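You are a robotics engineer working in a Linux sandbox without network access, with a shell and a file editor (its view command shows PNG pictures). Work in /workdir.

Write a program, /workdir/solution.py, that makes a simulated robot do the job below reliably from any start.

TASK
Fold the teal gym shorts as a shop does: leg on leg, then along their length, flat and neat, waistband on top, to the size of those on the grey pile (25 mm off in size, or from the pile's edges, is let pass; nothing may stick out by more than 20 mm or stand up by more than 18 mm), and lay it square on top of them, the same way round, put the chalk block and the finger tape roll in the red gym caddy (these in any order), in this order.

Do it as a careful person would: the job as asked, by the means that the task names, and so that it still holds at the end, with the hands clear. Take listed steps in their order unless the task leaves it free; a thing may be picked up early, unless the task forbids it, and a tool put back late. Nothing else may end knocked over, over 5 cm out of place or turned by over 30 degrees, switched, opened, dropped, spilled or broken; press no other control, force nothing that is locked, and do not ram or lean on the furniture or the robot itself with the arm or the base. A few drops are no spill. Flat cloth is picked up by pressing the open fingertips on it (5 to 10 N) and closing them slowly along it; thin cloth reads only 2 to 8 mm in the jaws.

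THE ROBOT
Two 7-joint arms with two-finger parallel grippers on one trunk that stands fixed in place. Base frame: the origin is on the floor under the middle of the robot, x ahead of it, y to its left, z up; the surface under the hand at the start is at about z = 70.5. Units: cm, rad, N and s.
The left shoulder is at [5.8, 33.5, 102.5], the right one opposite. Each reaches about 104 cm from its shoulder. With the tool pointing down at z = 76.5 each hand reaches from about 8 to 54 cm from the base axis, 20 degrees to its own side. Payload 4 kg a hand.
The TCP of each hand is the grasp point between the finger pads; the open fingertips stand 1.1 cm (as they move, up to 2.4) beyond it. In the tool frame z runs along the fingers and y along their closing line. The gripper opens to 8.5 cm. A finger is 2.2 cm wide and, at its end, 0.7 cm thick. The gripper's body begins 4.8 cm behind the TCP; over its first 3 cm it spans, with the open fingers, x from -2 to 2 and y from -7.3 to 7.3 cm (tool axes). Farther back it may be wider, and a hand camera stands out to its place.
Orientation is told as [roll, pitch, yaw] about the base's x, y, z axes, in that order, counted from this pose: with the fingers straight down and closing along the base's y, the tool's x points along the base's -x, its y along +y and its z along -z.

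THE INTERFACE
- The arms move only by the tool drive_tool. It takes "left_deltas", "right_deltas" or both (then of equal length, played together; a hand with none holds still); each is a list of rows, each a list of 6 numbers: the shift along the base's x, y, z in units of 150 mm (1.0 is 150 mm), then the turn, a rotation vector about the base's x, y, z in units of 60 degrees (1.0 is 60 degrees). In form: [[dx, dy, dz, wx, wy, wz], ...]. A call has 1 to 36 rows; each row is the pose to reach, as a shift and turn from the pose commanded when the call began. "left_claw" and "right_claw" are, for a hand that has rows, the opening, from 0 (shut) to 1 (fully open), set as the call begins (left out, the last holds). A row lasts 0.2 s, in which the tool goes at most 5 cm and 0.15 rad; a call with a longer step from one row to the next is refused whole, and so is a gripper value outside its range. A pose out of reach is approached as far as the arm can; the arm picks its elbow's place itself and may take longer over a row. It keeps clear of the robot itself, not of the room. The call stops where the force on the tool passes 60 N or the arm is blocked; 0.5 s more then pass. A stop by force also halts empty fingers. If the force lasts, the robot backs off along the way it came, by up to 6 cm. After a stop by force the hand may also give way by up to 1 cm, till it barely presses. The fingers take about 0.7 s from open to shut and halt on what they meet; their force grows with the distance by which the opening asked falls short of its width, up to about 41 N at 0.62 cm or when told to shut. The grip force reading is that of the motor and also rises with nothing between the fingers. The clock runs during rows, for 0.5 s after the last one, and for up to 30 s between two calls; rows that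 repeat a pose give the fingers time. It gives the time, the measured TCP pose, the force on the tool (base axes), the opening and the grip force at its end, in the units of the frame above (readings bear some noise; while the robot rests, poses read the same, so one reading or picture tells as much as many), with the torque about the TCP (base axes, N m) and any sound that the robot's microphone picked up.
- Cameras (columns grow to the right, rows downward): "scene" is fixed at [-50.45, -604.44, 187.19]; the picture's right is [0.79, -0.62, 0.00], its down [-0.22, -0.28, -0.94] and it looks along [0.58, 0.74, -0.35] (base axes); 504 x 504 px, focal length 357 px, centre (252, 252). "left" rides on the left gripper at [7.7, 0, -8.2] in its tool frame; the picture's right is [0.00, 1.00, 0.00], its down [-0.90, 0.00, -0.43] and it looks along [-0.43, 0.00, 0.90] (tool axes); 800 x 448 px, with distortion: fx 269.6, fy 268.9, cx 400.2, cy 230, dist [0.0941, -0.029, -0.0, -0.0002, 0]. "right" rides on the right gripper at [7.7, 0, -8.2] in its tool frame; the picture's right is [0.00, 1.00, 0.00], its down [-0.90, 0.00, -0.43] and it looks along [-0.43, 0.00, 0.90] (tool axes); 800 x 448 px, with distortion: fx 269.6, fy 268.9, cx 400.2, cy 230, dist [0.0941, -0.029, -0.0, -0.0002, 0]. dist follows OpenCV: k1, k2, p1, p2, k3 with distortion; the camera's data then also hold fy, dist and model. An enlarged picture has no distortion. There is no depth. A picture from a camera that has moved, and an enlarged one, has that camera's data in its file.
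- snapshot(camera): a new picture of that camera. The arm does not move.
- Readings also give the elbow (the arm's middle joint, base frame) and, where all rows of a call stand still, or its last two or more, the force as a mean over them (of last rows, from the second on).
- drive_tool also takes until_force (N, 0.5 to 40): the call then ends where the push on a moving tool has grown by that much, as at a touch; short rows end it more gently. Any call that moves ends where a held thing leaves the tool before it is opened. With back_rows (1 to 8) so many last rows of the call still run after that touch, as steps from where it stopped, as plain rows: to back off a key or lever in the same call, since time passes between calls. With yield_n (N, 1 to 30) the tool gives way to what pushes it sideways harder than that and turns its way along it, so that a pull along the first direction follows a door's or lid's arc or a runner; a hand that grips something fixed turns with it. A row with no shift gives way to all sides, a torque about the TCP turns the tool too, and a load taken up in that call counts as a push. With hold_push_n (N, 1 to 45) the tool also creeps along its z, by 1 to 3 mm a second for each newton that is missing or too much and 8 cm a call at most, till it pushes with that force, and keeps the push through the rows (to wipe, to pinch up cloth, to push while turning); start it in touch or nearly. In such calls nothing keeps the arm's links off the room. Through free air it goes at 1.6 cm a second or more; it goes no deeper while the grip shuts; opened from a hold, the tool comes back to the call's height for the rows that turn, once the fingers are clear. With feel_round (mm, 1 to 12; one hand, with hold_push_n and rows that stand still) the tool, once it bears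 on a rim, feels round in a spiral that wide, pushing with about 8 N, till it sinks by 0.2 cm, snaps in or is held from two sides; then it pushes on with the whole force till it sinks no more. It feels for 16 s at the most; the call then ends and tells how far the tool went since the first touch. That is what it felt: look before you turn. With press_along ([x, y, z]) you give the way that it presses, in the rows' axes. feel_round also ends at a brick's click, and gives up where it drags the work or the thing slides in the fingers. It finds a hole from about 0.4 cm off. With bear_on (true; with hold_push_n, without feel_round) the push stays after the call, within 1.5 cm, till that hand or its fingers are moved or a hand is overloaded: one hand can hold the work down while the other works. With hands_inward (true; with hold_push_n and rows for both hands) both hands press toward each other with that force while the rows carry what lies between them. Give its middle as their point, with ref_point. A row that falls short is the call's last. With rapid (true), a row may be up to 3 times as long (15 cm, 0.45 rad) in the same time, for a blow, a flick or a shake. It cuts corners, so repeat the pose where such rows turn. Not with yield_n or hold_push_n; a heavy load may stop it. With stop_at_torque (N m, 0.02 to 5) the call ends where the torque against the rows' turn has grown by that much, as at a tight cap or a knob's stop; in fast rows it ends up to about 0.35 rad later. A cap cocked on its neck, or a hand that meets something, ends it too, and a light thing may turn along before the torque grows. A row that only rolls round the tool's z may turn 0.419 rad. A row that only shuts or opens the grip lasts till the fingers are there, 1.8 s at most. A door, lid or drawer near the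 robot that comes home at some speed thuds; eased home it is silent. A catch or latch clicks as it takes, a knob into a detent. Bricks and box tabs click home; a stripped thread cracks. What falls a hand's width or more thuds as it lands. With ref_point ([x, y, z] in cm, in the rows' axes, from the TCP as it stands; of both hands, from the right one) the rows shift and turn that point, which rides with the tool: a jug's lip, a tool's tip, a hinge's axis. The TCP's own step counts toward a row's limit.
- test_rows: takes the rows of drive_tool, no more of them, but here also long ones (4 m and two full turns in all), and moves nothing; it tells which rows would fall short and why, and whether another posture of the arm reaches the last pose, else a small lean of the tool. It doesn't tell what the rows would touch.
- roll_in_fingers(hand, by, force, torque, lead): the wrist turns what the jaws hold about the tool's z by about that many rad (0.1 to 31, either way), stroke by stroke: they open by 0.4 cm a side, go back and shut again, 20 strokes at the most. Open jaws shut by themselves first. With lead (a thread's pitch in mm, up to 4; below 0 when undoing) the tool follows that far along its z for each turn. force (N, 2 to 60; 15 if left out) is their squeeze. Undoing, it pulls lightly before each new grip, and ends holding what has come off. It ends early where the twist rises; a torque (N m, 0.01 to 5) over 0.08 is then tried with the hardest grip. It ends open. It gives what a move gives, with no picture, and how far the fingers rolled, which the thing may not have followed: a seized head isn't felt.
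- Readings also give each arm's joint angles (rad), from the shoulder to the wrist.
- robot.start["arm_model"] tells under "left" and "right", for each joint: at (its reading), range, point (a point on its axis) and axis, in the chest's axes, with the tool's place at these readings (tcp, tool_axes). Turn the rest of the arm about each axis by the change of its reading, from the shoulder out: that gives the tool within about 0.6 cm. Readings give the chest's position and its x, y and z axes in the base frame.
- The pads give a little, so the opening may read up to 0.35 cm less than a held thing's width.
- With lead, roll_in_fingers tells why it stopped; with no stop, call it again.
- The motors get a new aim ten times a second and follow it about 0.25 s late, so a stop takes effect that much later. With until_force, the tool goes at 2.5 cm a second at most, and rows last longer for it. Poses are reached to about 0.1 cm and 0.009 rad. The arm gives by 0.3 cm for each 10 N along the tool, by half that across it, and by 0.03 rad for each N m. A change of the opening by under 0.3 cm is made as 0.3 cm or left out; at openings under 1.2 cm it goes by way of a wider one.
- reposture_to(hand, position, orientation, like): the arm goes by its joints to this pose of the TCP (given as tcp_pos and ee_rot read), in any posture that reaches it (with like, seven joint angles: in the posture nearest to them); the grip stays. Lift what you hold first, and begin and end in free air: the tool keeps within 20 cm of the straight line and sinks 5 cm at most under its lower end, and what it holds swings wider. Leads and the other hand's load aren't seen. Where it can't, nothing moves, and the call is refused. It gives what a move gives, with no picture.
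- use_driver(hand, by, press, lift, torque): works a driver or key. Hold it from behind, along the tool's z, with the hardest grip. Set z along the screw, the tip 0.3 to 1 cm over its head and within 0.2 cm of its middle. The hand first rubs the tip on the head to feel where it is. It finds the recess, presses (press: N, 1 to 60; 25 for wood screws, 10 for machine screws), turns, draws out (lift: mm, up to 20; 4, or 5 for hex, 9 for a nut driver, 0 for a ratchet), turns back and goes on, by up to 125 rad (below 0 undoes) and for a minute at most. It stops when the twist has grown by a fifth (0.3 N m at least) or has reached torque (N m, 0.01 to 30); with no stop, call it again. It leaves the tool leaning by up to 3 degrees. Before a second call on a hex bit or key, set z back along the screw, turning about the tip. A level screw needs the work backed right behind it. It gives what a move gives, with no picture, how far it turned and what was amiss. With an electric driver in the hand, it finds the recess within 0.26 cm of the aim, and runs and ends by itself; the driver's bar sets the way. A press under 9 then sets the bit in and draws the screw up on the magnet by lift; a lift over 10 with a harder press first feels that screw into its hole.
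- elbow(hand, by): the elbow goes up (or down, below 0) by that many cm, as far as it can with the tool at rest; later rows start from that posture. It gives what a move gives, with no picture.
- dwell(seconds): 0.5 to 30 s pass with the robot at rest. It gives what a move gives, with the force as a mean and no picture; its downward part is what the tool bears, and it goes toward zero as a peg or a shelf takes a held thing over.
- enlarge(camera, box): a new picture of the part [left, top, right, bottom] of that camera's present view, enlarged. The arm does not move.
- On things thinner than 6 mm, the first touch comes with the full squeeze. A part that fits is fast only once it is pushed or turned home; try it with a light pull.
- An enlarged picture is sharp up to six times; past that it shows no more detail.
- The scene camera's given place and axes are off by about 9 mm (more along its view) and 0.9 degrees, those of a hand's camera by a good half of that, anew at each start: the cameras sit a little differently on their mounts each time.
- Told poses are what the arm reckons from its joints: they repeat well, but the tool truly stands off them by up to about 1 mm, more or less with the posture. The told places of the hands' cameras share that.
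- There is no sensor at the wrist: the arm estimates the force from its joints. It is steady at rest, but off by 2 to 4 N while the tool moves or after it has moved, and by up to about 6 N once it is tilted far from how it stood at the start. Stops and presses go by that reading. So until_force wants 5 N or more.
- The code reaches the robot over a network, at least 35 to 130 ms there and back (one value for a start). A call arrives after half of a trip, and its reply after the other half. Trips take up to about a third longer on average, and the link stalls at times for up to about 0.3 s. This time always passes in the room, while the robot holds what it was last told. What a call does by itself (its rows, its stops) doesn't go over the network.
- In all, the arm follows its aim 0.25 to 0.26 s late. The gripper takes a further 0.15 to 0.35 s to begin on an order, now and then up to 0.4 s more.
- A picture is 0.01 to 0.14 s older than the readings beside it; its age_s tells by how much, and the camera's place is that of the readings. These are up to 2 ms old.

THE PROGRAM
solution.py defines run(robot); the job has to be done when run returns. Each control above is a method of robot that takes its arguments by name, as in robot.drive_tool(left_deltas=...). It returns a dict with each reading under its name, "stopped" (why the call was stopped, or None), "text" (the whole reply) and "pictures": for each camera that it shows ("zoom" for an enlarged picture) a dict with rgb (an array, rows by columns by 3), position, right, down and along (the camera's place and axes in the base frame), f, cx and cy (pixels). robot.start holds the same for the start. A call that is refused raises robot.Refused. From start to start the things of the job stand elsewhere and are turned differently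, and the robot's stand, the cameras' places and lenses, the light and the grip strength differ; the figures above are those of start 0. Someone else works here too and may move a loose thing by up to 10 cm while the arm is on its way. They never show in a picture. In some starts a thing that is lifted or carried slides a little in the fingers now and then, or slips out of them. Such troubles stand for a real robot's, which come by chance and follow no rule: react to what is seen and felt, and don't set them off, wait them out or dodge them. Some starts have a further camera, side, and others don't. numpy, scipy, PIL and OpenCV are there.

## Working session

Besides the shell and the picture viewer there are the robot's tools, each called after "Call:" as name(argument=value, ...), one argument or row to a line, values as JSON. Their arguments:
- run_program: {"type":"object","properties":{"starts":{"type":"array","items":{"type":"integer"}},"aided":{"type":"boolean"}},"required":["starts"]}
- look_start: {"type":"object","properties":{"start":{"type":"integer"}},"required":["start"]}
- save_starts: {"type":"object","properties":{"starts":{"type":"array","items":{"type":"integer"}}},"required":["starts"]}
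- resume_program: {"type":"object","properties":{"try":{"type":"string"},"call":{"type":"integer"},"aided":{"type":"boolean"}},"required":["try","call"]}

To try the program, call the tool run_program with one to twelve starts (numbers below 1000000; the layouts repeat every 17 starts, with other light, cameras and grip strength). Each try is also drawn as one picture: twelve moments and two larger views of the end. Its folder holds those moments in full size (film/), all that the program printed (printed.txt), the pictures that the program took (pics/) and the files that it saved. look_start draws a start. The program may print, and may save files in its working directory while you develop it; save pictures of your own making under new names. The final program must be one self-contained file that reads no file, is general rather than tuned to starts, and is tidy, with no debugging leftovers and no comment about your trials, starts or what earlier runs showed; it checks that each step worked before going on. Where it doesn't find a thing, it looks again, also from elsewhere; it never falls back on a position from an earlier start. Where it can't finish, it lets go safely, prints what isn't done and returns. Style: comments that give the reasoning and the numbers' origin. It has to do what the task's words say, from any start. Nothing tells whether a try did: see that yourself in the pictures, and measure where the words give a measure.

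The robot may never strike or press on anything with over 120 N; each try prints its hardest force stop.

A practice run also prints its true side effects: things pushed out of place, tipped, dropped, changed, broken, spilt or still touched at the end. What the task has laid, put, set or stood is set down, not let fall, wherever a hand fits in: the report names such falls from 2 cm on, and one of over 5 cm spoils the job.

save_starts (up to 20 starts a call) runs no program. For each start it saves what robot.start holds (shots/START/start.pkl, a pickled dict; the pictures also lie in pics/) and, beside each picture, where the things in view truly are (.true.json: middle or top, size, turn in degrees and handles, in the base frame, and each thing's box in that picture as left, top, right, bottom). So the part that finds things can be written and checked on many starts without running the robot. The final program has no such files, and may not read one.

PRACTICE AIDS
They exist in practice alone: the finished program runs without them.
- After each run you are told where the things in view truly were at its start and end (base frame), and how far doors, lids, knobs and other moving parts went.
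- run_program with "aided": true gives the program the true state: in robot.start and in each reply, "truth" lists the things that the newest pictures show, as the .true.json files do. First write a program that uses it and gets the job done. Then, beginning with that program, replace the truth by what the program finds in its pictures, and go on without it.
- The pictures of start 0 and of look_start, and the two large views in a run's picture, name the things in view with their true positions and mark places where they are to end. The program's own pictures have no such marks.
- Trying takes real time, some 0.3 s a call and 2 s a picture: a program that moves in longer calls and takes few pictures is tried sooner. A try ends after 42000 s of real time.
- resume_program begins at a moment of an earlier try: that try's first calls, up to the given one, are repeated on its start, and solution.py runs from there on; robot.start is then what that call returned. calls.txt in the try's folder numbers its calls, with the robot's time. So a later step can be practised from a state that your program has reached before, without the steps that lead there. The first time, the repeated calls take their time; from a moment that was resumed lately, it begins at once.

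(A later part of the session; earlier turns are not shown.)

```bash
cd /workdir; cat src/p1_core.py
```

```text
"""Fold the teal shorts onto the grey pile, then put the chalk and the tape in the caddy.

The heap is lifted by one corner of its waist, the other hand takes the second corner in the air, and
the shorts are drawn out flat on the table. Lifted by their middle line they fall leg on leg; lifted
again across their length they fall in two and are laid on the pile, waistband on top.

Units: cm, rad, N. A pose is [x, y, z, yaw, lean_x, lean_y], where the lean is the angle by which the
fingers point away from straight down. At yaw 0 the jaws close along y and the camera faces away from
the robot.
"""
import itertools
from collections import namedtuple

import cv2
import numpy as np
from scipy import ndimage
from scipy.optimize import least_squares
from scipy.spatial.transform import Rotation

PI = np.pi
HANDS = ("left", "right")
SIDE = {"left": 1, "right": -1}
SHOULDER = {hand: np.array([5.8, 33.5 * SIDE[hand], 102.5]) for hand in HANDS}
TABLE = 70.5
PILE_TOP = TABLE + 3.6              # the tray's floor and two folded shorts
CADDY_FLOOR, CADDY_RIM = TABLE + 0.4, TABLE + 4.5
CADDY_SIZE = np.array([11.0, 17.0])
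TRAY_SIZE = np.array([31.0, 35.0])
CHALK_HEIGHT, TAPE_HEIGHT = 3.0, 2.5
THING_WIDTH = 5.0                   # of the chalk and of the tape roll
WAIST = 34.5                        # the waistband laid flat (35.5), less what the jaws hold
LEG_PINCH = 34.0                    # below the waist: the crotch is at 28, the hems at 46
SLACK = 0.8
FOLD_PINCH = 8.5
FOLD_LINE = 26.3
FOLD_SKEW = 1.0
NOSE = 2.9
HANG_Z = 129.0
HANG_LEAN = 0.5
FACING = 1.2
BITE = 0.8
SQUEEZE = 9
OPEN = 8.5                          # the jaws' widest opening
WRIST = 31.0                        # from the TCP back to the wrist, by the arm model
REACH = (33.0, 69.0)                # shoulder to wrist, with the elbow neither shut nor straight
WORK_AREA = (10, 100, -60, 80)      # x from, x to, y from, y to: all that the hands can reach


class Failed(Exception):
    """A step could not be done."""


# ---------------------------------------------------------------------------------------- geometry

def unit(angle):
    return np.array([np.cos(angle), np.sin(angle)])


def bearing(vector):
    return np.arctan2(vector[1], vector[0])


def length(vector):
    return np.linalg.norm(vector, axis=-1)


def nearest_turn(angle, wanted, period):
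    """The angle plus whole periods that lies nearest to the wanted one."""
    return angle + period * np.round((wanted - angle) / period)


def rotation(pose):
    return Rotation.from_rotvec([pose[5], -pose[4], 0]) * Rotation.from_rotvec([0, 0, pose[3]])


def finger_axis(lean):
    angle = length(lean)
    return np.array([*(np.asarray(lean) * np.sinc(angle / PI)), -np.cos(angle)])


def least_lean(hand, point, along=None):
    """The smallest lean, along the given line or the arm's own, that brings a point into easy reach."""
    point = np.asarray(point, float)
    along = (point - SHOULDER[hand])[:2] if along is None else np.asarray(along, float)
    along = along / length(along)

    def cost(angle):
        span = length(point - WRIST * finger_axis(along * angle) - SHOULDER[hand])
        return max(REACH[0] - span, span - REACH[1], 0) + abs(angle)

    return along * min(np.arange(-40, 41) * 0.02, key=cost)


def tcp_pose(hand, point, yaw, lean=None):
    lean = least_lean(hand, point) if lean is None else lean
    return np.array([*point, yaw, *lean], float)


def tip_length(opening):
    """How far the fingertips stand beyond the TCP: 2.4 shut, 1.1 open, on the arc of their linkage."""
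    return 2.4 - 1.3 * (opening / OPEN) ** 3


def tip_pose(hand, point, yaw, lean=None, opening=0.0):
    """The pose that puts the middle between the fingertips at the point."""
    point = np.asarray(point, float)
    lean = least_lean(hand, point + [0, 0, tip_length(opening)]) if lean is None else lean
    return tcp_pose(hand, point - finger_axis(lean) * tip_length(opening), yaw, lean)


def shifted(pose, dx=0.0, dy=0.0, dz=0.0):
    return pose + [dx, dy, dz, 0, 0, 0]


class View:
    """A picture with its camera; mount is the camera's own shift and turn off its told place."""

    def __init__(self, picture, mount):
        self.picture = picture
        self.rgb = np.ascontiguousarray(picture["rgb"])
        told = np.array([picture["right"], picture["down"], picture["along"]], float).T
        self.axes = told @ Rotation.from_rotvec(mount[3:]).as_matrix()
        self.place = np.asarray(picture["position"], float) + told @ mount[:3]
        self.focal = np.array([picture["f"], picture.get("fy", picture["f"])])
        self.centre = np.array([picture["cx"], picture["cy"]])
        dist = picture.get("dist")
        self.k1, self.k2 = (0.0, 0.0) if dist is None else dist[:2]

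    def spread(self, flat):
        """The lens's radial factor; its tangential part is under a tenth of a pixel."""
        r2 = np.minimum((flat ** 2).sum(-1, keepdims=True), 3.2)
        return 1 + self.k1 * r2 + self.k2 * r2 ** 2

    def pixels(self, points):
        local = (np.asarray(points, float) - self.place) @ self.axes
        flat = local[..., :2] / np.maximum(local[..., 2:], 1e-3)
        return np.clip(self.centre + self.focal * flat * self.spread(flat), -1e4, 1e4)

    def rays(self, pixels):
        flat = bent = (np.asarray(pixels, float) - self.centre) / self.focal
        for _ in range(6):
            flat = bent / self.spread(flat)
        return np.concatenate([flat, np.ones_like(flat[..., :1])], -1) @ self.axes.T

    def on_level(self, pixels, z):
        rays = self.rays(pixels)
        return self.place[:2] + rays[..., :2] * (z - self.place[2]) / rays[..., 2:]


class Plan:
    """A view redrawn from straight above, true to scale for whatever lies at height z."""

    def __init__(self, view, z, area=WORK_AREA, scale=5):
        self.view, self.z, self.scale = view, z, scale
        self.corner = np.array([area[1], area[3]], float)
        rows, cols = int((area[1] - area[0]) * scale), int((area[3] - area[2]) * scale)
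        self.xy = self.place(np.dstack(np.meshgrid(np.arange(cols), np.arange(rows))))
        source = view.pixels(np.dstack([self.xy, np.full((rows, cols), z)])).astype(np.float32)
        self.rgb = cv2.remap(view.rgb, source, None, cv2.INTER_LINEAR)
        self.seen = ((source >= 0) & (source <= np.array(view.rgb.shape[1::-1]) - 1)).all(-1)

    def place(self, pixels):
        return self.corner - np.asarray(pixels, float)[..., ::-1] / self.scale

    def covers(self, mask, xy):
        cell = np.round((self.corner - xy) * self.scale).astype(int)
        cell = np.clip(cell, 0, np.array(mask.shape) - 1)
        return mask[cell[..., 0], cell[..., 1]]

    def outlines(self, mask):
        """(area, outline) of each patch of the mask, the largest first."""
        found = cv2.findContours(mask.astype(np.uint8), cv2.RETR_EXTERNAL, cv2.CHAIN_APPROX_NONE)[0]
        patches = [(cv2.contourArea(c) / self.scale ** 2, self.place(c[:, 0])) for c in found]
        return sorted(patches, key=lambda patch: -patch[0])


def around(xy, reach):
    return xy[0] - reach, xy[0] + reach, xy[1] - reach, xy[1] + reach


class Box:
    """A rectangle on the table; `ahead` is its axis that lies nearest to +x, `left` the other one."""

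    def __init__(self, points, turn=None):
        self.points = points = np.asarray(points, np.float32)
        if turn is None:
            turn = nearest_turn(np.radians(cv2.minAreaRect(points)[2]), 0, PI / 2)
        self.turn, self.ahead, self.left = turn, unit(turn), unit(turn + PI / 2)
        axes = np.array([self.ahead, self.left])
        low, high = (points @ axes.T).min(0), (points @ axes.T).max(0)
        self.centre, self.size = (low + high) / 2 @ axes, high - low

    def at(self, ahead, left):
        return self.centre + self.ahead * ahead + self.left * left

    def offset(self, xy):
        """(ahead, left) of a point from the centre."""
        return (xy - self.centre) @ np.array([self.ahead, self.left]).T

    def outside(self, xy):
        """How far points lie outside the rectangle; below 0 for those inside."""
        return (np.abs(self.offset(xy)) - self.size / 2).max(-1)

    def top_face(self, size, view):
        """Trims a solid's silhouette to its top: the walls show only on the sides that face the camera."""
        towards = self.offset(view.place[:2])
        excess = np.maximum(self.size - size, 0) * np.sign(towards) * (np.abs(towards) > self.size / 2)
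        self.centre = self.at(*(-excess / 2))
        return self


# -------------------------------------------------------------------------------------------- arms

class Arms:
    """Moves both hands through poses and keeps their latest readings."""

    def __init__(self, robot):
        self.robot = robot
        self.readings = dict(robot.start)
        self.mount = {hand: np.zeros(6) for hand in HANDS}
        # The last joint tells which whole turn of the yaw the wrist is wound to.
        self.pose = {hand: self.read_pose(hand, SIDE[hand] * (PI - self.joints(hand)[6])) for hand in HANDS}

    def joints(self, hand):
        return self.readings[hand + "_joint angles"]

    def opening(self, hand):
        return self.readings[hand + "_grip_width"]

    def holds_cloth(self, hand):
        """Empty jaws read 0; one layer reads 0.15 cm and a ridge of eight about 1."""
        return 0.1 <= self.opening(hand) < 2

    def tips(self, hand):
        pose = self.pose[hand]
        return pose[:3] + finger_axis(pose[4:]) * tip_length(self.opening(hand))

    def read_pose(self, hand, about_yaw):
        turn = Rotation.from_euler("xyz", self.readings[hand + "_ee_rot"])
        axis = turn.apply([0, 0, -1])
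        lean = unit(bearing(axis)) * np.arctan2(length(axis[:2]), -axis[2])
        yaw = (rotation([0, 0, 0, 0, *lean]).inv() * turn).as_rotvec()[2]
        return np.array([*self.readings[hand + "_tcp_pos"], nearest_turn(yaw, about_yaw, 2 * PI), *lean])

    def play(self, paths, jaws, **options):
        """Drives the rows, 36 to a call. Returns why they were stopped, or None."""
        for first in range(0, len(next(iter(paths.values()))), 36):
            call = {hand + "_claw": float(np.clip(width / OPEN, 0, 1)) for hand, width in jaws.items()}
            rows = {hand: path[first:first + 36] for hand, path in paths.items()}
            for hand, poses in rows.items():
                now = self.pose[hand]
                back = rotation(now).inv()
                call[hand + "_deltas"] = [
                    np.r_[(pose - now)[:3] / 15, (rotation(pose) * back).as_rotvec() / (PI / 3)].tolist()
                    for pose in poses]
            reply = self.robot.drive_tool(**call, **options)
            self.readings.update(reply)
            for hand, poses in rows.items():
                self.pose[hand] = self.read_pose(hand, (self.pose[hand][3] + poses[-1][3]) / 2)
            if reply["stopped"]:
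                return reply["stopped"]
            if any(length((self.pose[hand] - poses[-1])[:3]) > 6 for hand, poses in rows.items()):
                return None if "hold_push_n" in options else "out of reach"
            jaws = {}
        return None

    def move(self, *waypoints, step=4.5, rest=0, jaws=None, **options):
        """Goes in straight lines through the waypoints, each a dict of poses by hand."""
        at = {hand: self.pose[hand] for point in waypoints for hand in point}
        paths = {hand: [] for hand in at}
        for point in waypoints:
            ways = {hand: point.get(hand, at[hand]) - at[hand] for hand in at}
            # A row may go 5 cm and turn 0.15 rad.
            rows = max(max(length(way[:3]) / step, (abs(way[3]) + length(way[4:])) / 0.14, 1)
                       for way in ways.values())
            rows = int(np.ceil(rows))
            for hand, way in ways.items():
                paths[hand] += [at[hand] + way * (row + 1) / rows for row in range(rows)]
                at[hand] = paths[hand][-1]
        return self.play({hand: path + path[-1:] * rest for hand, path in paths.items()}, jaws or {}, **options)

    def go(self, *waypoints, **options):
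        """A move through free air, which has to arrive."""
        stopped = self.move(*waypoints, **options)
        if stopped:
            raise Failed("an arm was stopped on its way (%s)" % stopped)

    def raised(self, dz, hands=HANDS):
        return {hand: shifted(self.pose[hand], dz=dz) for hand in hands}

    def set_jaws(self, jaws, rows=1, **options):
        self.play({hand: [self.pose[hand]] * rows for hand in jaws}, jaws, **options)

    def unwind(self, hand, swing=1.5):
        """Takes an arm back to its plain posture if its joints have wandered or its elbow has swung so far."""
        joints, pose = self.joints(hand), self.pose[hand]
        if abs(joints[0]) < 1.7 and abs(joints[2]) < swing and joints[1] > -0.2:
            return
        outward = bearing(pose[:3] - SHOULDER[hand])
        last = nearest_turn(PI + SIDE[hand] * (outward - pose[3]), 0, 2 * PI)
        plain = [-SIDE[hand] * outward, 0.45, 0, 1.5, 0, 1.2, np.clip(last, -3, 3)]
        try:
            self.readings.update(self.robot.reposture_to(
                hand=hand, position=self.readings[hand + "_tcp_pos"],
                orientation=self.readings[hand + "_ee_rot"], like=[float(angle) for angle in plain]))
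        except self.robot.Refused:
            return
        self.pose[hand] = self.read_pose(hand, pose[3])

    def look(self, hand):
        return View(self.robot.snapshot(camera=hand)["pictures"][hand], self.mount[hand])

    def look_closer(self, hand, view, area, z):
        """An enlarged picture of that part of the table in the hand's present view."""
        pixels = view.pixels([[x, y, z] for x in area[:2] for y in area[2:]])
        size = np.array(view.rgb.shape[1::-1])
        low = np.clip(pixels.min(0), 0, size - 40)
        high = np.clip(pixels.max(0), low + 39, size - 1)
        reply = self.robot.enlarge(camera=hand, box=[int(edge) for edge in (*low, *high)])
        return View(reply["pictures"]["zoom"], self.mount[hand])
```

```bash
cd /workdir; cat src/p2_see.py
```

```text
# ------------------------------------------------------------------------------------------ seeing

def channels(rgb, blur=0.8):
    return np.moveaxis(cv2.GaussianBlur(rgb.astype(np.float32), (0, 0), blur), -1, 0)


def hue_and_saturation(rgb):
    """Hue in degrees from -180 to 180, with red at 0, and saturation from 0 to 1."""
    hsv = cv2.cvtColor(cv2.GaussianBlur(rgb.astype(np.float32), (0, 0), 0.8), cv2.COLOR_RGB2HSV)
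    return (hsv[..., 0] + 180) % 360 - 180, hsv[..., 1]


def is_wood(rgb):
    hue, saturation = hue_and_saturation(rgb)
    return (hue > 10) & (hue < 50) & (saturation > 0.25)


def is_teal(rgb):
    """Green and blue both well over red, which holds from the lit faces down into the folds."""
    red, green, blue = channels(rgb)
    return (green > 1.15 * red + 6) & (blue > 1.1 * red + 4) & (green > 0.78 * blue)


def grain_matches(one, other, half=18, search=22):
    """Pixels in two plans' views that show the same spots of the table's grain."""
    greys = []
    for plan in (one, other):
        grey = np.log(plan.rgb.astype(np.float32).sum(-1) + 30)
        greys.append(cv2.GaussianBlur(grey, (0, 0), 1.0) - cv2.GaussianBlur(grey, (0, 0), 6.0))
    wide = half + search
    bare = ndimage.uniform_filter((is_wood(one.rgb) & is_wood(other.rgb)).astype(np.float32), 2 * wide) > 0.97
    found = []
    for row, col in itertools.product(*(range(wide, size - wide, half) for size in bare.shape)):
        if not bare[row, col]:
            continue
        score = cv2.matchTemplate(greys[1][row - wide:row + wide + 1, col - wide:col + wide + 1],
                                  greys[0][row - half:row + half + 1, col - half:col + half + 1],
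                                  cv2.TM_CCOEFF_NORMED)
        _, best, _, (u, v) = cv2.minMaxLoc(score)
        if best < 0.65 or not (0 < u < 2 * search and 0 < v < 2 * search):
            continue
        before, after = score[[v, v - 1], [u - 1, u]], score[[v, v + 1], [u + 1, u]]
        peak = np.array([u, v]) - search + (after - before) / (2 * (2 * best - before - after) + 1e-6)
        found.append([[col, row], [col, row] + peak])
    found = np.reshape(found, (-1, 2, 2))
    return [plan.view.pixels(np.c_[plan.place(found[:, k]), np.full(len(found), TABLE)])
            for k, plan in enumerate((one, other))]


def camera_mount(views):
    """The shift and turn of a hand camera that make its views agree on where the table's grain lies."""
    plans = [Plan(view, TABLE) for view in views]
    pairs = [(one.view.picture, other.view.picture, *grain_matches(one, other))
             for one, other in itertools.combinations(plans, 2)]
    likely = np.array([0.4] * 3 + [0.008] * 3)      # the mounts are told to about 5 mm and half a degree

    def misfit(guess):
        mount = guess * likely
        gaps = [View(one, mount).on_level(here, TABLE) - View(other, mount).on_level(there, TABLE)
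                for one, other, here, there in pairs]
        return np.r_[np.concatenate(gaps).ravel() / 0.15, guess]     # a match is good to about 1.5 mm

    return least_squares(misfit, np.zeros(6), loss="soft_l1").x * likely


def steadiest(boxes):
    """Of one thing's boxes, found at rising thresholds, the one that changes least with the threshold."""
    if len(boxes) < 3:
        return None
    change = [length(after.size - before.size) for before, after in zip(boxes, boxes[2:])]
    return boxes[1 + int(np.argmin(change))]


def find_pile(view):
    """The grey pile: a patch of a folded garment's size that is bluer than the tray, in light or shade."""
    plan = Plan(view, PILE_TOP - 0.5)
    red, green, blue = channels(plan.rgb, 1.2)
    blueness = (blue + 5) / (red + 5) * (green < 1.25 * red)
    boxes = []
    for limit in np.arange(0.8, 1.35, 0.01):
        for area, outline in plan.outlines(ndimage.binary_opening(blueness > limit, iterations=3)):
            box = Box(outline)
            if 450 < area < 900 and 23 < box.size.min() and box.size.max() < 32.5 and area > 0.75 * box.size.prod():
                boxes.append(box)
                break
    return steadiest(boxes)


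def find_caddy(view, area):
    """The rim of the caddy: a red rectangle, of which a hand may hide a part."""
    plan = Plan(view, CADDY_RIM, area)
    hue, saturation = hue_and_saturation(plan.rgb)
    boxes = []
    for limit in range(-2, 16):
        mask = ndimage.binary_opening((hue > -25) & (hue < limit) & (saturation > 0.3), iterations=2)
        for area, outline in plan.outlines(mask):
            box = Box(outline)
            size = CADDY_SIZE if box.size[0] < box.size[1] else CADDY_SIZE[::-1]
            if area > 0.5 * box.size.prod() and (box.size > size - 1).all() and (box.size < size + 3.5).all():
                boxes.append(box.top_face(size, view))
                break
    return steadiest(boxes)


def find_chalk(view, area, narrowest):
    """The top of the chalk: a white square with a crisp edge, which glare on the table lacks."""
    plan = Plan(view, TABLE + CHALK_HEIGHT, area, scale=10)
    whiteness = channels(plan.rgb).min(0)
    boxes = []
    for limit in range(110, 252, 5):
        for patch, outline in plan.outlines(ndimage.binary_opening(whiteness > limit, iterations=3)):
            box = Box(outline)
            if box.size.min() > narrowest and 4.2 < box.size.max() < 7.2 and patch > 0.85 * box.size.prod():
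                boxes.append(box.top_face(THING_WIDTH, view))
                break
    return steadiest(boxes)


def is_blue(rgb):
    red, green, blue = channels(rgb)
    return (blue > 1.35 * red + 8) & (blue > 1.2 * green)


def find_tape(view, area, narrowest):
    """The top of the tape roll: a blue disc."""
    plan = Plan(view, TABLE + TAPE_HEIGHT, area, scale=10)
    for patch, outline in plan.outlines(ndimage.binary_closing(is_blue(plan.rgb), iterations=2)):
        box = Box(outline)
        if box.size.min() > narrowest and 4.2 < box.size.max() < 7.5 and patch > 0.6 * box.size.prod():
            return box.top_face(THING_WIDTH, view)
    return None


class Cloth:
    """The teal shorts' silhouette, as if it lay at height z."""

    def __init__(self, view, z, area=WORK_AREA, scale=5):
        self.plan = Plan(view, z, area, scale)
        labels, count = ndimage.label(is_teal(self.plan.rgb))
        if not count:
            raise Failed("the teal shorts are not in sight")
        self.mask = ndimage.binary_fill_holes(labels == 1 + np.argmax(np.bincount(labels.ravel())[1:]))
        self.area, self.outline = self.plan.outlines(self.mask)[0]
        self.points = self.plan.xy[self.mask]
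        self.centre = self.points.mean(0)
        self.cut_off = (ndimage.binary_dilation(self.mask, iterations=2) & ~self.plan.seen).any()

    def covers(self, xy):
        return self.plan.covers(self.mask, xy)

    def corners(self, radius=2.0):
        """(tip, inward direction) of the outline's corners, the sharpest first."""
        size = int(radius * self.plan.scale)
        disc = np.argwhere(length(np.moveaxis(np.mgrid[-size:size + 1, -size:size + 1], 0, -1)) <= size) - size
        disc = disc / self.plan.scale
        covered = self.covers(self.outline[:, None] + disc)
        openness = covered.mean(1)       # 0.25 at a right angle, 0.5 along an edge
        sharpest = openness <= ndimage.minimum_filter1d(openness, 2 * size + 1, mode="wrap")
        found = []
        for k in sorted(np.flatnonzero(sharpest & (openness < 0.42)), key=lambda k: openness[k]):
            if all(length(self.outline[k] - tip) > radius for tip, _ in found):
                found.append((self.outline[k], unit(bearing(disc[covered[k]].mean(0)))))
        return found

    def span(self, origin, along, reach=40):
        """How far the silhouette runs along a line through the origin: (from, to), or None if it misses."""
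        steps = np.arange(-reach, reach, 0.1)
        steps = steps[self.covers(origin + steps[:, None] * along)]
        return (steps[0], steps[-1]) if len(steps) else None


def hanging_corner(view, tips, facing):
    """Where the free corner hangs of a waist that the fingertips hold by the other one, or None.

    The stiff waistband stands out from the hanging cloth like a fin, on the side that the jaws' camera
    faces, so from above its end is the farthest point of the silhouette there. It hangs a waist's width
    from the fingers, which gives its height.
    """
    points = Cloth(view, tips[2] - np.sqrt(WAIST ** 2 - 13 ** 2), around(tips, 24), scale=8).points - tips[:2]
    points = points[points @ unit(facing) > 0.2 * length(points)]
    if not len(points) or not 7 < length(points).max() < 21:
        return None
    farthest = points[np.argmax(length(points))]
    loop = points[(length(points) > length(farthest) - 3) & (length(points - farthest) < 5.5)]
    box = Box(loop, bearing(loop.mean(0)))
    end = box.at(box.size[0] / 2 - 0.5, 0)
    return np.array([*(tips[:2] + end), tips[2] - np.sqrt(WAIST ** 2 - end @ end)])


class Spread:
    """Measures of the shorts where they lie open, with the waist away from the robot."""

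    def __init__(self, cloth):
        self.cloth = cloth
        # The sides flare by about 15 degrees, so the waist's corners stand out most along these diagonals.
        self.corners = {hand: cloth.outline[np.argmax(cloth.outline @ [1, 0.75 * SIDE[hand]])] for hand in HANDS}
        across = self.corners["left"] - self.corners["right"]
        self.width = length(across)
        self.turn = bearing(across) - PI / 2
        self.ahead, self.left = unit(self.turn), unit(self.turn + PI / 2)
        middle = self.corners["right"] + across / 2
        self.waist = middle + self.ahead * (cloth.span(middle, self.ahead) or (0, 0))[1]
        self.length = -((cloth.outline - self.waist) @ self.ahead).min()

    def inseams(self):
        """(place, gap) where one pinch takes the inner edges of both legs, well below the crotch."""
        for below in np.arange(LEG_PINCH, 24, -0.5):
            origin = self.waist - self.ahead * below
            middle = origin + self.left * np.mean(self.cloth.span(origin, self.left) or 0)
            line = middle + np.arange(-9, 9, 0.1)[:, None] * self.left
            bare = line[~self.cloth.covers(line)]
            if len(bare) <= 35:
                return (bare.mean(0) if len(bare) else middle), len(bare) * 0.1
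        return None


class Halved:
    """Measures of the shorts where they lie leg on leg, with the fold on the left."""

    def __init__(self, cloth):
        self.cloth = cloth
        rows = cloth.outline[:, 0].max() - np.arange(4, 30)
        edge = [(cloth.span(np.array([x, cloth.centre[1]]), unit(PI / 2)) or (0, 0))[1] for x in rows]
        slope, y0 = np.polyfit(rows, cloth.centre[1] + np.array(edge), 1)
        self.box = Box(cloth.outline, np.arctan(slope))
        self.turn, self.ahead, self.left = self.box.turn, self.box.ahead, self.box.left
        on_fold = np.array([rows[0], y0 + slope * rows[0]])
        self.origin = on_fold + self.ahead * np.percentile((cloth.outline - on_fold) @ self.ahead, 98)

    def at(self, below, inward):
        """The point so far below the waist's edge and so far in from the fold."""
        return self.origin - self.ahead * below - self.left * inward
```

```bash
cd /workdir; cat src/p3_job.py
```

```text
# ----------------------------------------------------------------------------------------- the job

Thing = namedtuple("Thing", "name find is_round slot")
CHALK = Thing("chalk block", find_chalk, False, -1)
TAPE = Thing("tape roll", find_tape, True, 1)


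class Job:
    def __init__(self, robot):
        self.robot = robot
        self.arms = Arms(robot)
        self.pile = self.caddy = None
        self.lane = None            # y of the middle of the free strip of table

    # -- looking

    def over(self, hand, xy, z, yaw):
        """The pose at height z whose camera, 7.7 cm beside the fingers, is straight above xy."""
        return tcp_pose(hand, [*(np.asarray(xy) + 7.7 * unit(yaw)), z], yaw)

    def search(self, hand, find, xy, z, yaw, name):
        """Looks from above xy, then from places around it, which also shifts the glare on the table."""
        for dx, dy, dz in ((0, 0, 0), (-5, -8, 4), (-5, 8, 4), (3, -3, 0), (-10, 0, 6)):
            pose = self.over(hand, np.add(xy, (dx, dy)), min(z + dz, 120), yaw)
            if length(pose - self.arms.pose[hand]) > 0.5:
                self.arms.go({hand: pose}, rest=1)
            found = find(self.arms.look(hand))
            if found is not None:
                return found
        raise Failed("the %s could not be found" % name)

    def survey(self):
        """Finds how the hand cameras sit on their mounts, then the pile, the caddy and the free strip."""
        arms = self.arms
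        views = {hand: [View(self.robot.start["pictures"][hand], arms.mount[hand])] for hand in HANDS}
        # Three heights and three turns tell a camera's tilt from its shift.
        for left, right in ((([48, 38, 105], 1.5 * PI), ([46, -14, 105], -PI)),
                            (([52, 30, 112], PI), ([50, -22, 112], -PI / 2)),
                            (([48, 28, 118], PI / 2), ([44, -12, 119], 0))):
            arms.go({"left": tcp_pose("left", *left), "right": tcp_pose("right", *right)},
                    rest=1, jaws={hand: OPEN for hand in HANDS})
            for hand in HANDS:
                arms.unwind(hand)
                views[hand].append(arms.look(hand))
        for hand in HANDS:
            arms.mount[hand] = camera_mount(views[hand])
        self.pile = self.search("left", find_pile, (48, 20.3), 118, PI / 2, "grey pile")
        self.caddy = self.search("left", lambda view: find_caddy(view, around(self.pile.centre, 45)),
                                 (48, 20.3), 118, PI / 2, "red caddy")
        # The open shorts are 56 cm wide beside the tray and 48 cm beside the caddy.
        self.lane = min(self.pile.centre[1] - TRAY_SIZE[1] / 2 - 29.5, self.caddy.centre[1] - CADDY_SIZE[1] / 2 - 26)

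    def view_lane(self):
        """The shorts as they lie in the free strip, seen by the right hand with the left one aside."""
        arms = self.arms
        # This lean sets the camera upright, so that it takes in the whole strip.
        eye = tcp_pose("right", [52, self.lane - 6, 119], -PI / 2, (0, 0.3))
        aside = self.over("left", [max(self.pile.centre[0], 44), self.pile.centre[1] + 8], 110,
                          np.clip(arms.pose["left"][3], PI, 1.5 * PI))
        arms.go(arms.raised(11), {"left": aside, "right": eye}, rest=1)
        arms.set_jaws({hand: OPEN for hand in HANDS})
        for hand in HANDS:
            arms.unwind(hand)
        return Cloth(arms.look("right"), TABLE + 1.5)

    # -- handling cloth

    def pinch(self, spots, z=TABLE):
        """Presses the open fingertips on the cloth and shuts them; spots: hand -> (xy, yaw, opening, lean)."""
        arms = self.arms
        down = {hand: tip_pose(hand, [*xy, z + 1.0], yaw, lean, opening)
                for hand, (xy, yaw, opening, lean) in spots.items()}
        jaws = {hand: spot[2] for hand, spot in spots.items()}
        arms.go({hand: shifted(pose, dz=7) for hand, pose in down.items()}, jaws=jaws)
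        arms.move(down)
        press = dict(hold_push_n=8, press_along=[0, 0, -1])
        arms.set_jaws(jaws, rows=5, **press)
        arms.set_jaws({hand: 0 for hand in spots}, rows=2, **press)
        self.check_hold(spots)

    def check_hold(self, hands):
        for hand in hands:
            if not self.arms.holds_cloth(hand):
                raise Failed("the %s hand does not hold the shorts" % hand)

    def draw_taut(self, most):
        """Moves the hands apart until the cloth pulls back. Returns the span between the fingertips."""
        arms = self.arms
        apart = arms.tips("left") - arms.tips("right")
        apart *= most / 2 / length(apart)
        pulled = arms.move({hand: shifted(arms.pose[hand], *(SIDE[hand] * apart)) for hand in HANDS},
                           step=0.5, until_force=6)
        self.check_hold(HANDS)
        return length(arms.tips("left") - arms.tips("right")), bool(pulled)

    # -- the shorts

    def find_corner(self):
        """A free corner of the waist: (tip, inward bearing, side on which the waist's edge leaves it)."""
        arms = self.arms

        def find_shorts(view):
            return Cloth(view, TABLE + 3) if is_teal(view.rgb).sum() > 1500 else None

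        cloth = self.search("right", find_shorts, (36.3, -12), 119, 0, "teal shorts")
        # Shorts that cover twice a heap's area were laid out by the hands, with the waist at the far end.
        outward, side = (unit(-0.65), -1) if cloth.area > 950 else (unit(PI), 1)
        tip = cloth.outline[np.argmax(cloth.outline @ outward)]
        for _ in range(4):
            # From close above, corners on the table show true; look until the corner has stayed put.
            arms.go({"right": self.over("right", tip - [2, 0], 94, 0)}, rest=1)
            cloth = Cloth(arms.look("right"), TABLE + 1, scale=8)
            foremost = (cloth.outline @ outward).max()
            free = [(xy, inward) for xy, inward in cloth.corners()
                    if xy @ outward > foremost - 5 and inward @ outward < -0.3]
            seen, tip = tip, free[0][0] if free else cloth.outline[np.argmax(cloth.outline @ outward)]
            if free and length(tip - seen) < 1:
                return tip, bearing(free[0][1]), side
        raise Failed("no corner of the shorts lies free")

    def hang_pose(self, y, facing, hand="right"):
        """So high that the hems barely touch the table; only a leaning hand reaches there."""
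        return tip_pose(hand, [42, y, HANG_Z], facing + SIDE[hand] * PI, HANG_LEAN * unit(facing))

    def lift_by_corner(self):
        """The right hand takes a corner of the waist and lets the shorts hang from it."""
        arms = self.arms
        tip, inward, side = self.find_corner()
        # Jaws that close along the corner's middle line take the side seam itself, and a small opening
        # keeps the inner finger off the folds that lie 4 cm behind the tip.
        spot = tip + 0.95 * unit(inward) + 0.15 * unit(inward + side * PI / 2)
        yaw = min(nearest_turn(inward - side * 1.3, -2.3, 2 * PI), 0.15)
        arms.go({"right": tcp_pose("right", [*spot, 90], yaw)})
        self.pinch({"right": (spot, yaw, 4.2, None)})
        top = self.hang_pose(np.clip(spot[1] + 4, -16, -3), FACING)
        ready = tcp_pose("left", [46, top[1] + 38, top[2] - 26], PI / 2, (0, -1.0))
        arms.go(arms.raised(14, ["right"]),
                {"right": tcp_pose("right", [(spot[0] + 44) / 2, top[1], 110], (yaw + top[3]) / 2, (0, 0))},
                {"right": shifted(top, dz=-8), "left": ready})
        arms.go({"right": top}, step=1.5, rest=2)
        self.check_hold(["right"])

    def await_corner(self):
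        """The hanging corner's place, once its swing has died down."""
        arms = self.arms
        places = []
        for _ in range(8):
            places.append(hanging_corner(arms.look("right"), arms.tips("right"), arms.pose["right"][3] + PI))
            last = [place for place in places[-3:] if place is not None]
            if len(last) == 3 and np.ptp(last, axis=0).max() < 1.6:
                break
            self.robot.dwell(seconds=0.5)
        if len(last) < 2:
            raise Failed("the waist's second corner does not hang free")
        return np.mean(last, axis=0)

    def take_second_corner(self):
        """The right hand turns the free corner toward the left one, which takes it in the air."""
        arms = self.arms
        for _ in range(6):
            corner, held = self.await_corner(), arms.tips("right")
            azimuth = nearest_turn(bearing(corner - held), PI / 2, 2 * PI)
            if not 1.0 < azimuth < 1.9:         # the ways by which the left arm can come in
                facing = np.clip(arms.pose["right"][3] + PI + 1.5 - azimuth, -0.3, 2.3)
                arms.go({"right": self.hang_pose(held[1], facing)}, rest=2)
                continue
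            azimuth = np.clip(azimuth, 1.05, 1.7)
            outward = np.array([*unit(azimuth), 0])
            # The waistband is 4 cm deep: the fingers go 2.6 cm over it, just above the loop's lowest point.
            grasp = tip_pose("left", corner - 2.6 * outward + [0, 0, BITE], azimuth, -1.1 * outward[:2])
            clear = shifted(grasp, *(10 * outward + [0, 0, 3]))
            arms.go({"left": clear}, {"left": grasp}, step=3)
            arms.set_jaws({"left": 0})
            self.check_hold(["right"])
            if arms.holds_cloth("left"):
                return
            arms.set_jaws({"left": OPEN})
            arms.go({"left": shifted(clear, *(10 * outward))}, step=3)
        raise Failed("the waist's second corner could not be taken")

    def lay_open(self):
        """Stretches the waist between the hands and draws the shorts out on the table, hems first."""
        arms = self.arms

        def waist_at(x, z, span):
            poses = {}
            for hand in HANDS:
                point = np.array([x, self.lane + SIDE[hand] * span / 2, z])
                inward = [0, -0.2 * SIDE[hand]]
                lean = least_lean(hand, point + [0, 0, 2.4]) * [1, 0.5 if hand == "left" else 1] + inward
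                poses[hand] = tip_pose(hand, point, SIDE[hand] * PI / 2, lean)
            return poses

        arms.go(waist_at(36, 120, 29))
        span, pulled = self.draw_taut(9)
        if not pulled or span < WAIST - 4.5:
            raise Failed("the hands do not hold the two corners of the waist")
        # The hems, 46 cm from the waist, must land on the table, whose edge is just before the tray.
        far = np.clip(self.pile.centre[0] + 28.5, 74, 77.5)
        arms.go(waist_at(far - 48, 118, span - SLACK), waist_at(far - 24, 95, span - SLACK),
                waist_at(far - 3, 75, span - SLACK), waist_at(far, TABLE + 1.5, span - SLACK), step=3.5)
        arms.set_jaws({hand: 4 for hand in HANDS})

    def leg_on_leg(self, spread):
        """Lifts the shorts by their middle line, so that the legs fall together, and lays them over."""
        arms = self.arms
        inseams, gap = spread.inseams()
        waist = spread.waist - 3 * spread.ahead
        arms.go({"left": tcp_pose("left", [inseams[0], inseams[1] + 8, 92], PI),
                 "right": tcp_pose("right", [waist[0] - 6, waist[1] - 6, 92], -0.1, (0.2, 0))})
        arms.unwind("left", swing=0.3)      # an elbow that is swung inward would meet the right arm
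        self.pinch({"left": (inseams, PI + spread.turn, min(gap + 5.5, OPEN), None),
                    "right": (waist, min(spread.turn, 0.15), 5.5, least_lean("right", [*waist, 73], spread.ahead))})
        far, fold = waist[0], self.lane + 21

        def middle_at(y, z, span):
            # The right arm passes over the left hand, whose wrist therefore leans out of its way.
            aside = (0, -0.58 if z > 90 else -np.clip((15 - y) / 60, 0, 0.5))
            return {"left": tip_pose("left", [far - span, y, z], PI, aside),
                    "right": tip_pose("right", [far, y, z], 0)}

        span = length(waist - inseams)
        lifted = {"left": tip_pose("left", [*inseams, TABLE + 11], PI, (0, -0.4)), **arms.raised(11, ["right"])}
        arms.go(lifted, middle_at(fold - 20, 101, span), middle_at(fold - 30, 100, span), step=3.5)
        span = self.draw_taut(6)[0] - 0.5
        arms.go(middle_at(fold - 30, 96, span), middle_at(fold - 3, 73.5, span),
                middle_at(fold, TABLE + 1.3, span), step=3)
        arms.set_jaws({hand: 3.5 for hand in HANDS})

    def fold_onto_pile(self, halved):
        """Lifts the shorts across their length, so that they fall in two, and lays them on the pile."""
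        arms = self.arms
        self.pile = pile = self.search("left", find_pile, [max(self.pile.centre[0], 44), self.pile.centre[1] + 8],
                                       110, 1.5 * PI, "grey pile")
        outer = -halved.cloth.span(halved.at(FOLD_LINE, 0), halved.left)[0]
        grips = {"left": (FOLD_LINE - FOLD_SKEW, 2.5), "right": (FOLD_LINE + FOLD_SKEW, outer - 3)}
        yaws = {"left": 1.5 * PI, "right": -PI / 2}
        arms.go({hand: tcp_pose(hand, [*halved.at(*grips[hand]) + [0, 5 * SIDE[hand]], 92], yaws[hand])
                 for hand in HANDS})
        self.pinch({hand: (halved.at(*grips[hand]), yaws[hand] + halved.turn, FOLD_PINCH, (0, -0.22 * SIDE[hand]))
                    for hand in HANDS})

        def fold_at(ahead, height):
            """The hands so far ahead of their last place and so high over the pile."""
            poses = {}
            for hand, (below, inward) in grips.items():
                xy = pile.at(pile.size[0] / 2 - below + NOSE + ahead, pile.size[1] / 2 - 1.3 - inward)
                point = np.array([*xy, PILE_TOP + height])
                if height < 10:
                    lean = -0.42 * SIDE[hand] * pile.left       # near the trunk the wrists need room
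                else:
                    lean = 0.25 * pile.ahead if hand == "left" else None
                poses[hand] = tip_pose(hand, point, yaws[hand] + pile.turn, lean)
            return poses

        hanging = FOLD_LINE - NOSE
        arms.go(arms.raised(15), arms.raised(31), fold_at(hanging, hanging + 4), step=3.5, rest=2)
        self.check_hold(HANDS)
        arms.go(fold_at(hanging, hanging - 1), fold_at(2.5, 3), fold_at(0, 1.6), step=2.5)
        arms.set_jaws({hand: 3.5 for hand in HANDS})

    def view_pile(self):
        arms = self.arms
        watch = self.watch_pose()
        eye = self.over("left", [max(self.pile.centre[0], 40), self.pile.centre[1] + 7], 110, 1.5 * PI)
        arms.go(arms.raised(8), {"left": eye, "right": watch}, rest=1)
        arms.set_jaws({hand: OPEN for hand in HANDS})
        packet = Cloth(arms.look("left"), PILE_TOP + 1.5, around(self.pile.centre, 35), scale=8)
        return Box(packet.outline, self.pile.turn)

    def fold_shorts(self):
        self.lift_by_corner()
        self.take_second_corner()
        self.lay_open()
        self.leg_on_leg(Spread(self.view_lane()))
        self.fold_onto_pile(Halved(self.view_lane()))
        self.view_pile()

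    # -- the chalk and the tape

    def watch_pose(self):
        """From here the right camera sees the caddy and the things beside it, past the left hand."""
        return tcp_pose("right", [self.caddy.centre[0] - 12, self.caddy.centre[1] - 24, 106], -0.1)

    def see_caddy(self):
        self.caddy = find_caddy(self.arms.look("right"), around(self.caddy.centre, 24)) or self.caddy
        return self.caddy

    def in_caddy(self, box):
        return self.caddy.outside(box.centre) < -1.5

    def closing_line(self, box, is_round, neighbour):
        """(room, bearing, width) of the way across a thing that leaves the fingers the most room."""
        tray = Box([self.pile.at(*TRAY_SIZE / 2), self.pile.at(*-TRAY_SIZE / 2)], self.pile.turn)
        turns = self.caddy.turn + np.arange(-6, 6) * PI / 12 if is_round else box.turn + np.array([0, PI / 2])
        ways = []
        for turn in nearest_turn(turns, self.caddy.turn, PI):
            width = min(np.ptp(box.points @ unit(turn)), THING_WIDTH)
            fingers = np.array([box.centre + side * (width / 2 + out) * unit(turn) + aside * unit(turn + PI / 2)
                                for side in (-1, 1) for out in np.arange(0.6, 2.3, 0.4) for aside in (-1.1, 1.1)])
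            room = min(np.abs(self.caddy.outside(fingers)).min() - 0.3, tray.outside(fingers).min(),
                       neighbour.outside(fingers).min() if neighbour else 1, 1)
            ways.append((room - 0.1 * abs(turn - self.caddy.turn), turn, width))
        return max(ways)

    def pick(self, thing, box, turn, width, find):
        """Takes the thing by its sides and lifts it clear of the caddy's rim."""
        arms = self.arms
        floor = CADDY_FLOOR if self.in_caddy(box) else TABLE
        # The fingertips go 0.7 cm short of the floor, so that the pads take most of the height.
        grasp = tip_pose("left", [*box.centre, floor + 0.7], turn + PI / 2, None, width)
        above = shifted(grasp, dz=CADDY_RIM - floor + 2)
        arms.go({"left": above}, jaws={"left": width + 2.6}, rest=1)
        still = find(arms.look("left"), around(box.centre, 8))
        if still is None or length(still.centre - box.centre) > 1.0:
            raise Failed("the %s has moved" % thing.name)
        arms.go({"left": grasp}, step=0.5, until_force=8)
        arms.set_jaws({"left": max(width - SQUEEZE, 0)})
        if abs(arms.opening("left") - width) > 1.0 or arms.readings["left_finger_force"] < 8:
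            raise Failed("the fingers have missed the %s" % thing.name)
        arms.go({"left": above}, step=2.5)

    def put(self, slot):
        """Sets what the left hand holds down in one half of the caddy: -1 for the right, 1 for the left."""
        arms = self.arms
        held, width = arms.pose["left"], arms.opening("left")
        for _ in range(3):
            # The caddy may have been shifted: it is looked at until the hand is over the place.
            caddy = self.see_caddy()
            yaw = PI / 2 + caddy.turn
            lean = length(held[4:]) * unit(bearing(held[4:]) + yaw - held[3])      # keeps the thing level
            # The caddy is 16.2 cm long inside: 3.9 leaves 1.7 cm to the wall and 2.8 between the things.
            place = tip_pose("left", [*caddy.at(0, 3.9 * slot), CADDY_FLOOR + 0.7], yaw, lean, width)
            if length((place - arms.pose["left"])[:4]) < 0.8:
                break
            arms.go({"left": shifted(place, dz=CADDY_RIM - CADDY_FLOOR + 2)}, step=2.5)
        arms.move({"left": shifted(place, dz=-0.5)}, step=0.5, until_force=6)
        if arms.pose["left"][2] > place[2] + 2.5:
            raise Failed("something is in the way in the caddy")
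        arms.set_jaws({"left": width + 1.0})
        arms.go(arms.raised(9, ["left"]), step=2.5)

    def stow(self, thing, other):
        arms = self.arms
        set_down = False
        narrowest = 4.2

        def find(view, area=None):
            return thing.find(view, area or around(self.caddy.centre + [0, 15], 40), narrowest)

        for _ in range(6):
            arms.go({"right": self.watch_pose(), "left": self.over("left", self.caddy.centre + [-4, 6], 104, PI / 2)},
                    jaws={hand: OPEN for hand in HANDS}, rest=1)
            self.see_caddy()
            box = self.search("left", find, self.caddy.centre + [-4, 6], 104, PI / 2, thing.name)
            if set_down and self.in_caddy(box):
                return
            neighbour = other.find(arms.look("left"), around(box.centre, 16), 4.2)
            # From straight above, its sides do not show.
            box = self.search("left", find, box.centre, 90, PI / 2, thing.name)
            room, turn, width = self.closing_line(box, thing.is_round and box.size.min() > 4.2, neighbour)
            if room < -0.2 and self.in_caddy(box):
                return                          # it has fallen in, where no finger fits beside it
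            taken = neighbour is not None and self.in_caddy(neighbour)
            slot = (-1 if self.caddy.offset(neighbour.centre)[1] > 0 else 1) if taken else thing.slot
            try:
                self.pick(thing, box, turn, width, find)
                self.put(slot)
                set_down = True
            except Failed as why:
                print("Trying again:", why)
                set_down, narrowest = False, 2.0        # it may have fallen on its side
                self.release_thing()
        raise Failed("the %s could not be put in the caddy" % thing.name)

    def release_thing(self):
        """Lowers whatever the left hand still holds until it touches, and takes the hand away."""
        arms = self.arms
        if arms.readings["left_finger_force"] > 8 and arms.opening("left") > 1:
            arms.move(arms.raised(TABLE + 0.5 - arms.tips("left")[2], ["left"]), step=0.5, until_force=6)
            arms.set_jaws({"left": arms.opening("left") + 1.0})
        arms.move(arms.raised(8, ["left"]), step=2.5)


def run(robot):
    job = Job(robot)
    job.survey()
    job.fold_shorts()
    job.stow(CHALK, TAPE)
    job.stow(TAPE, CHALK)
```

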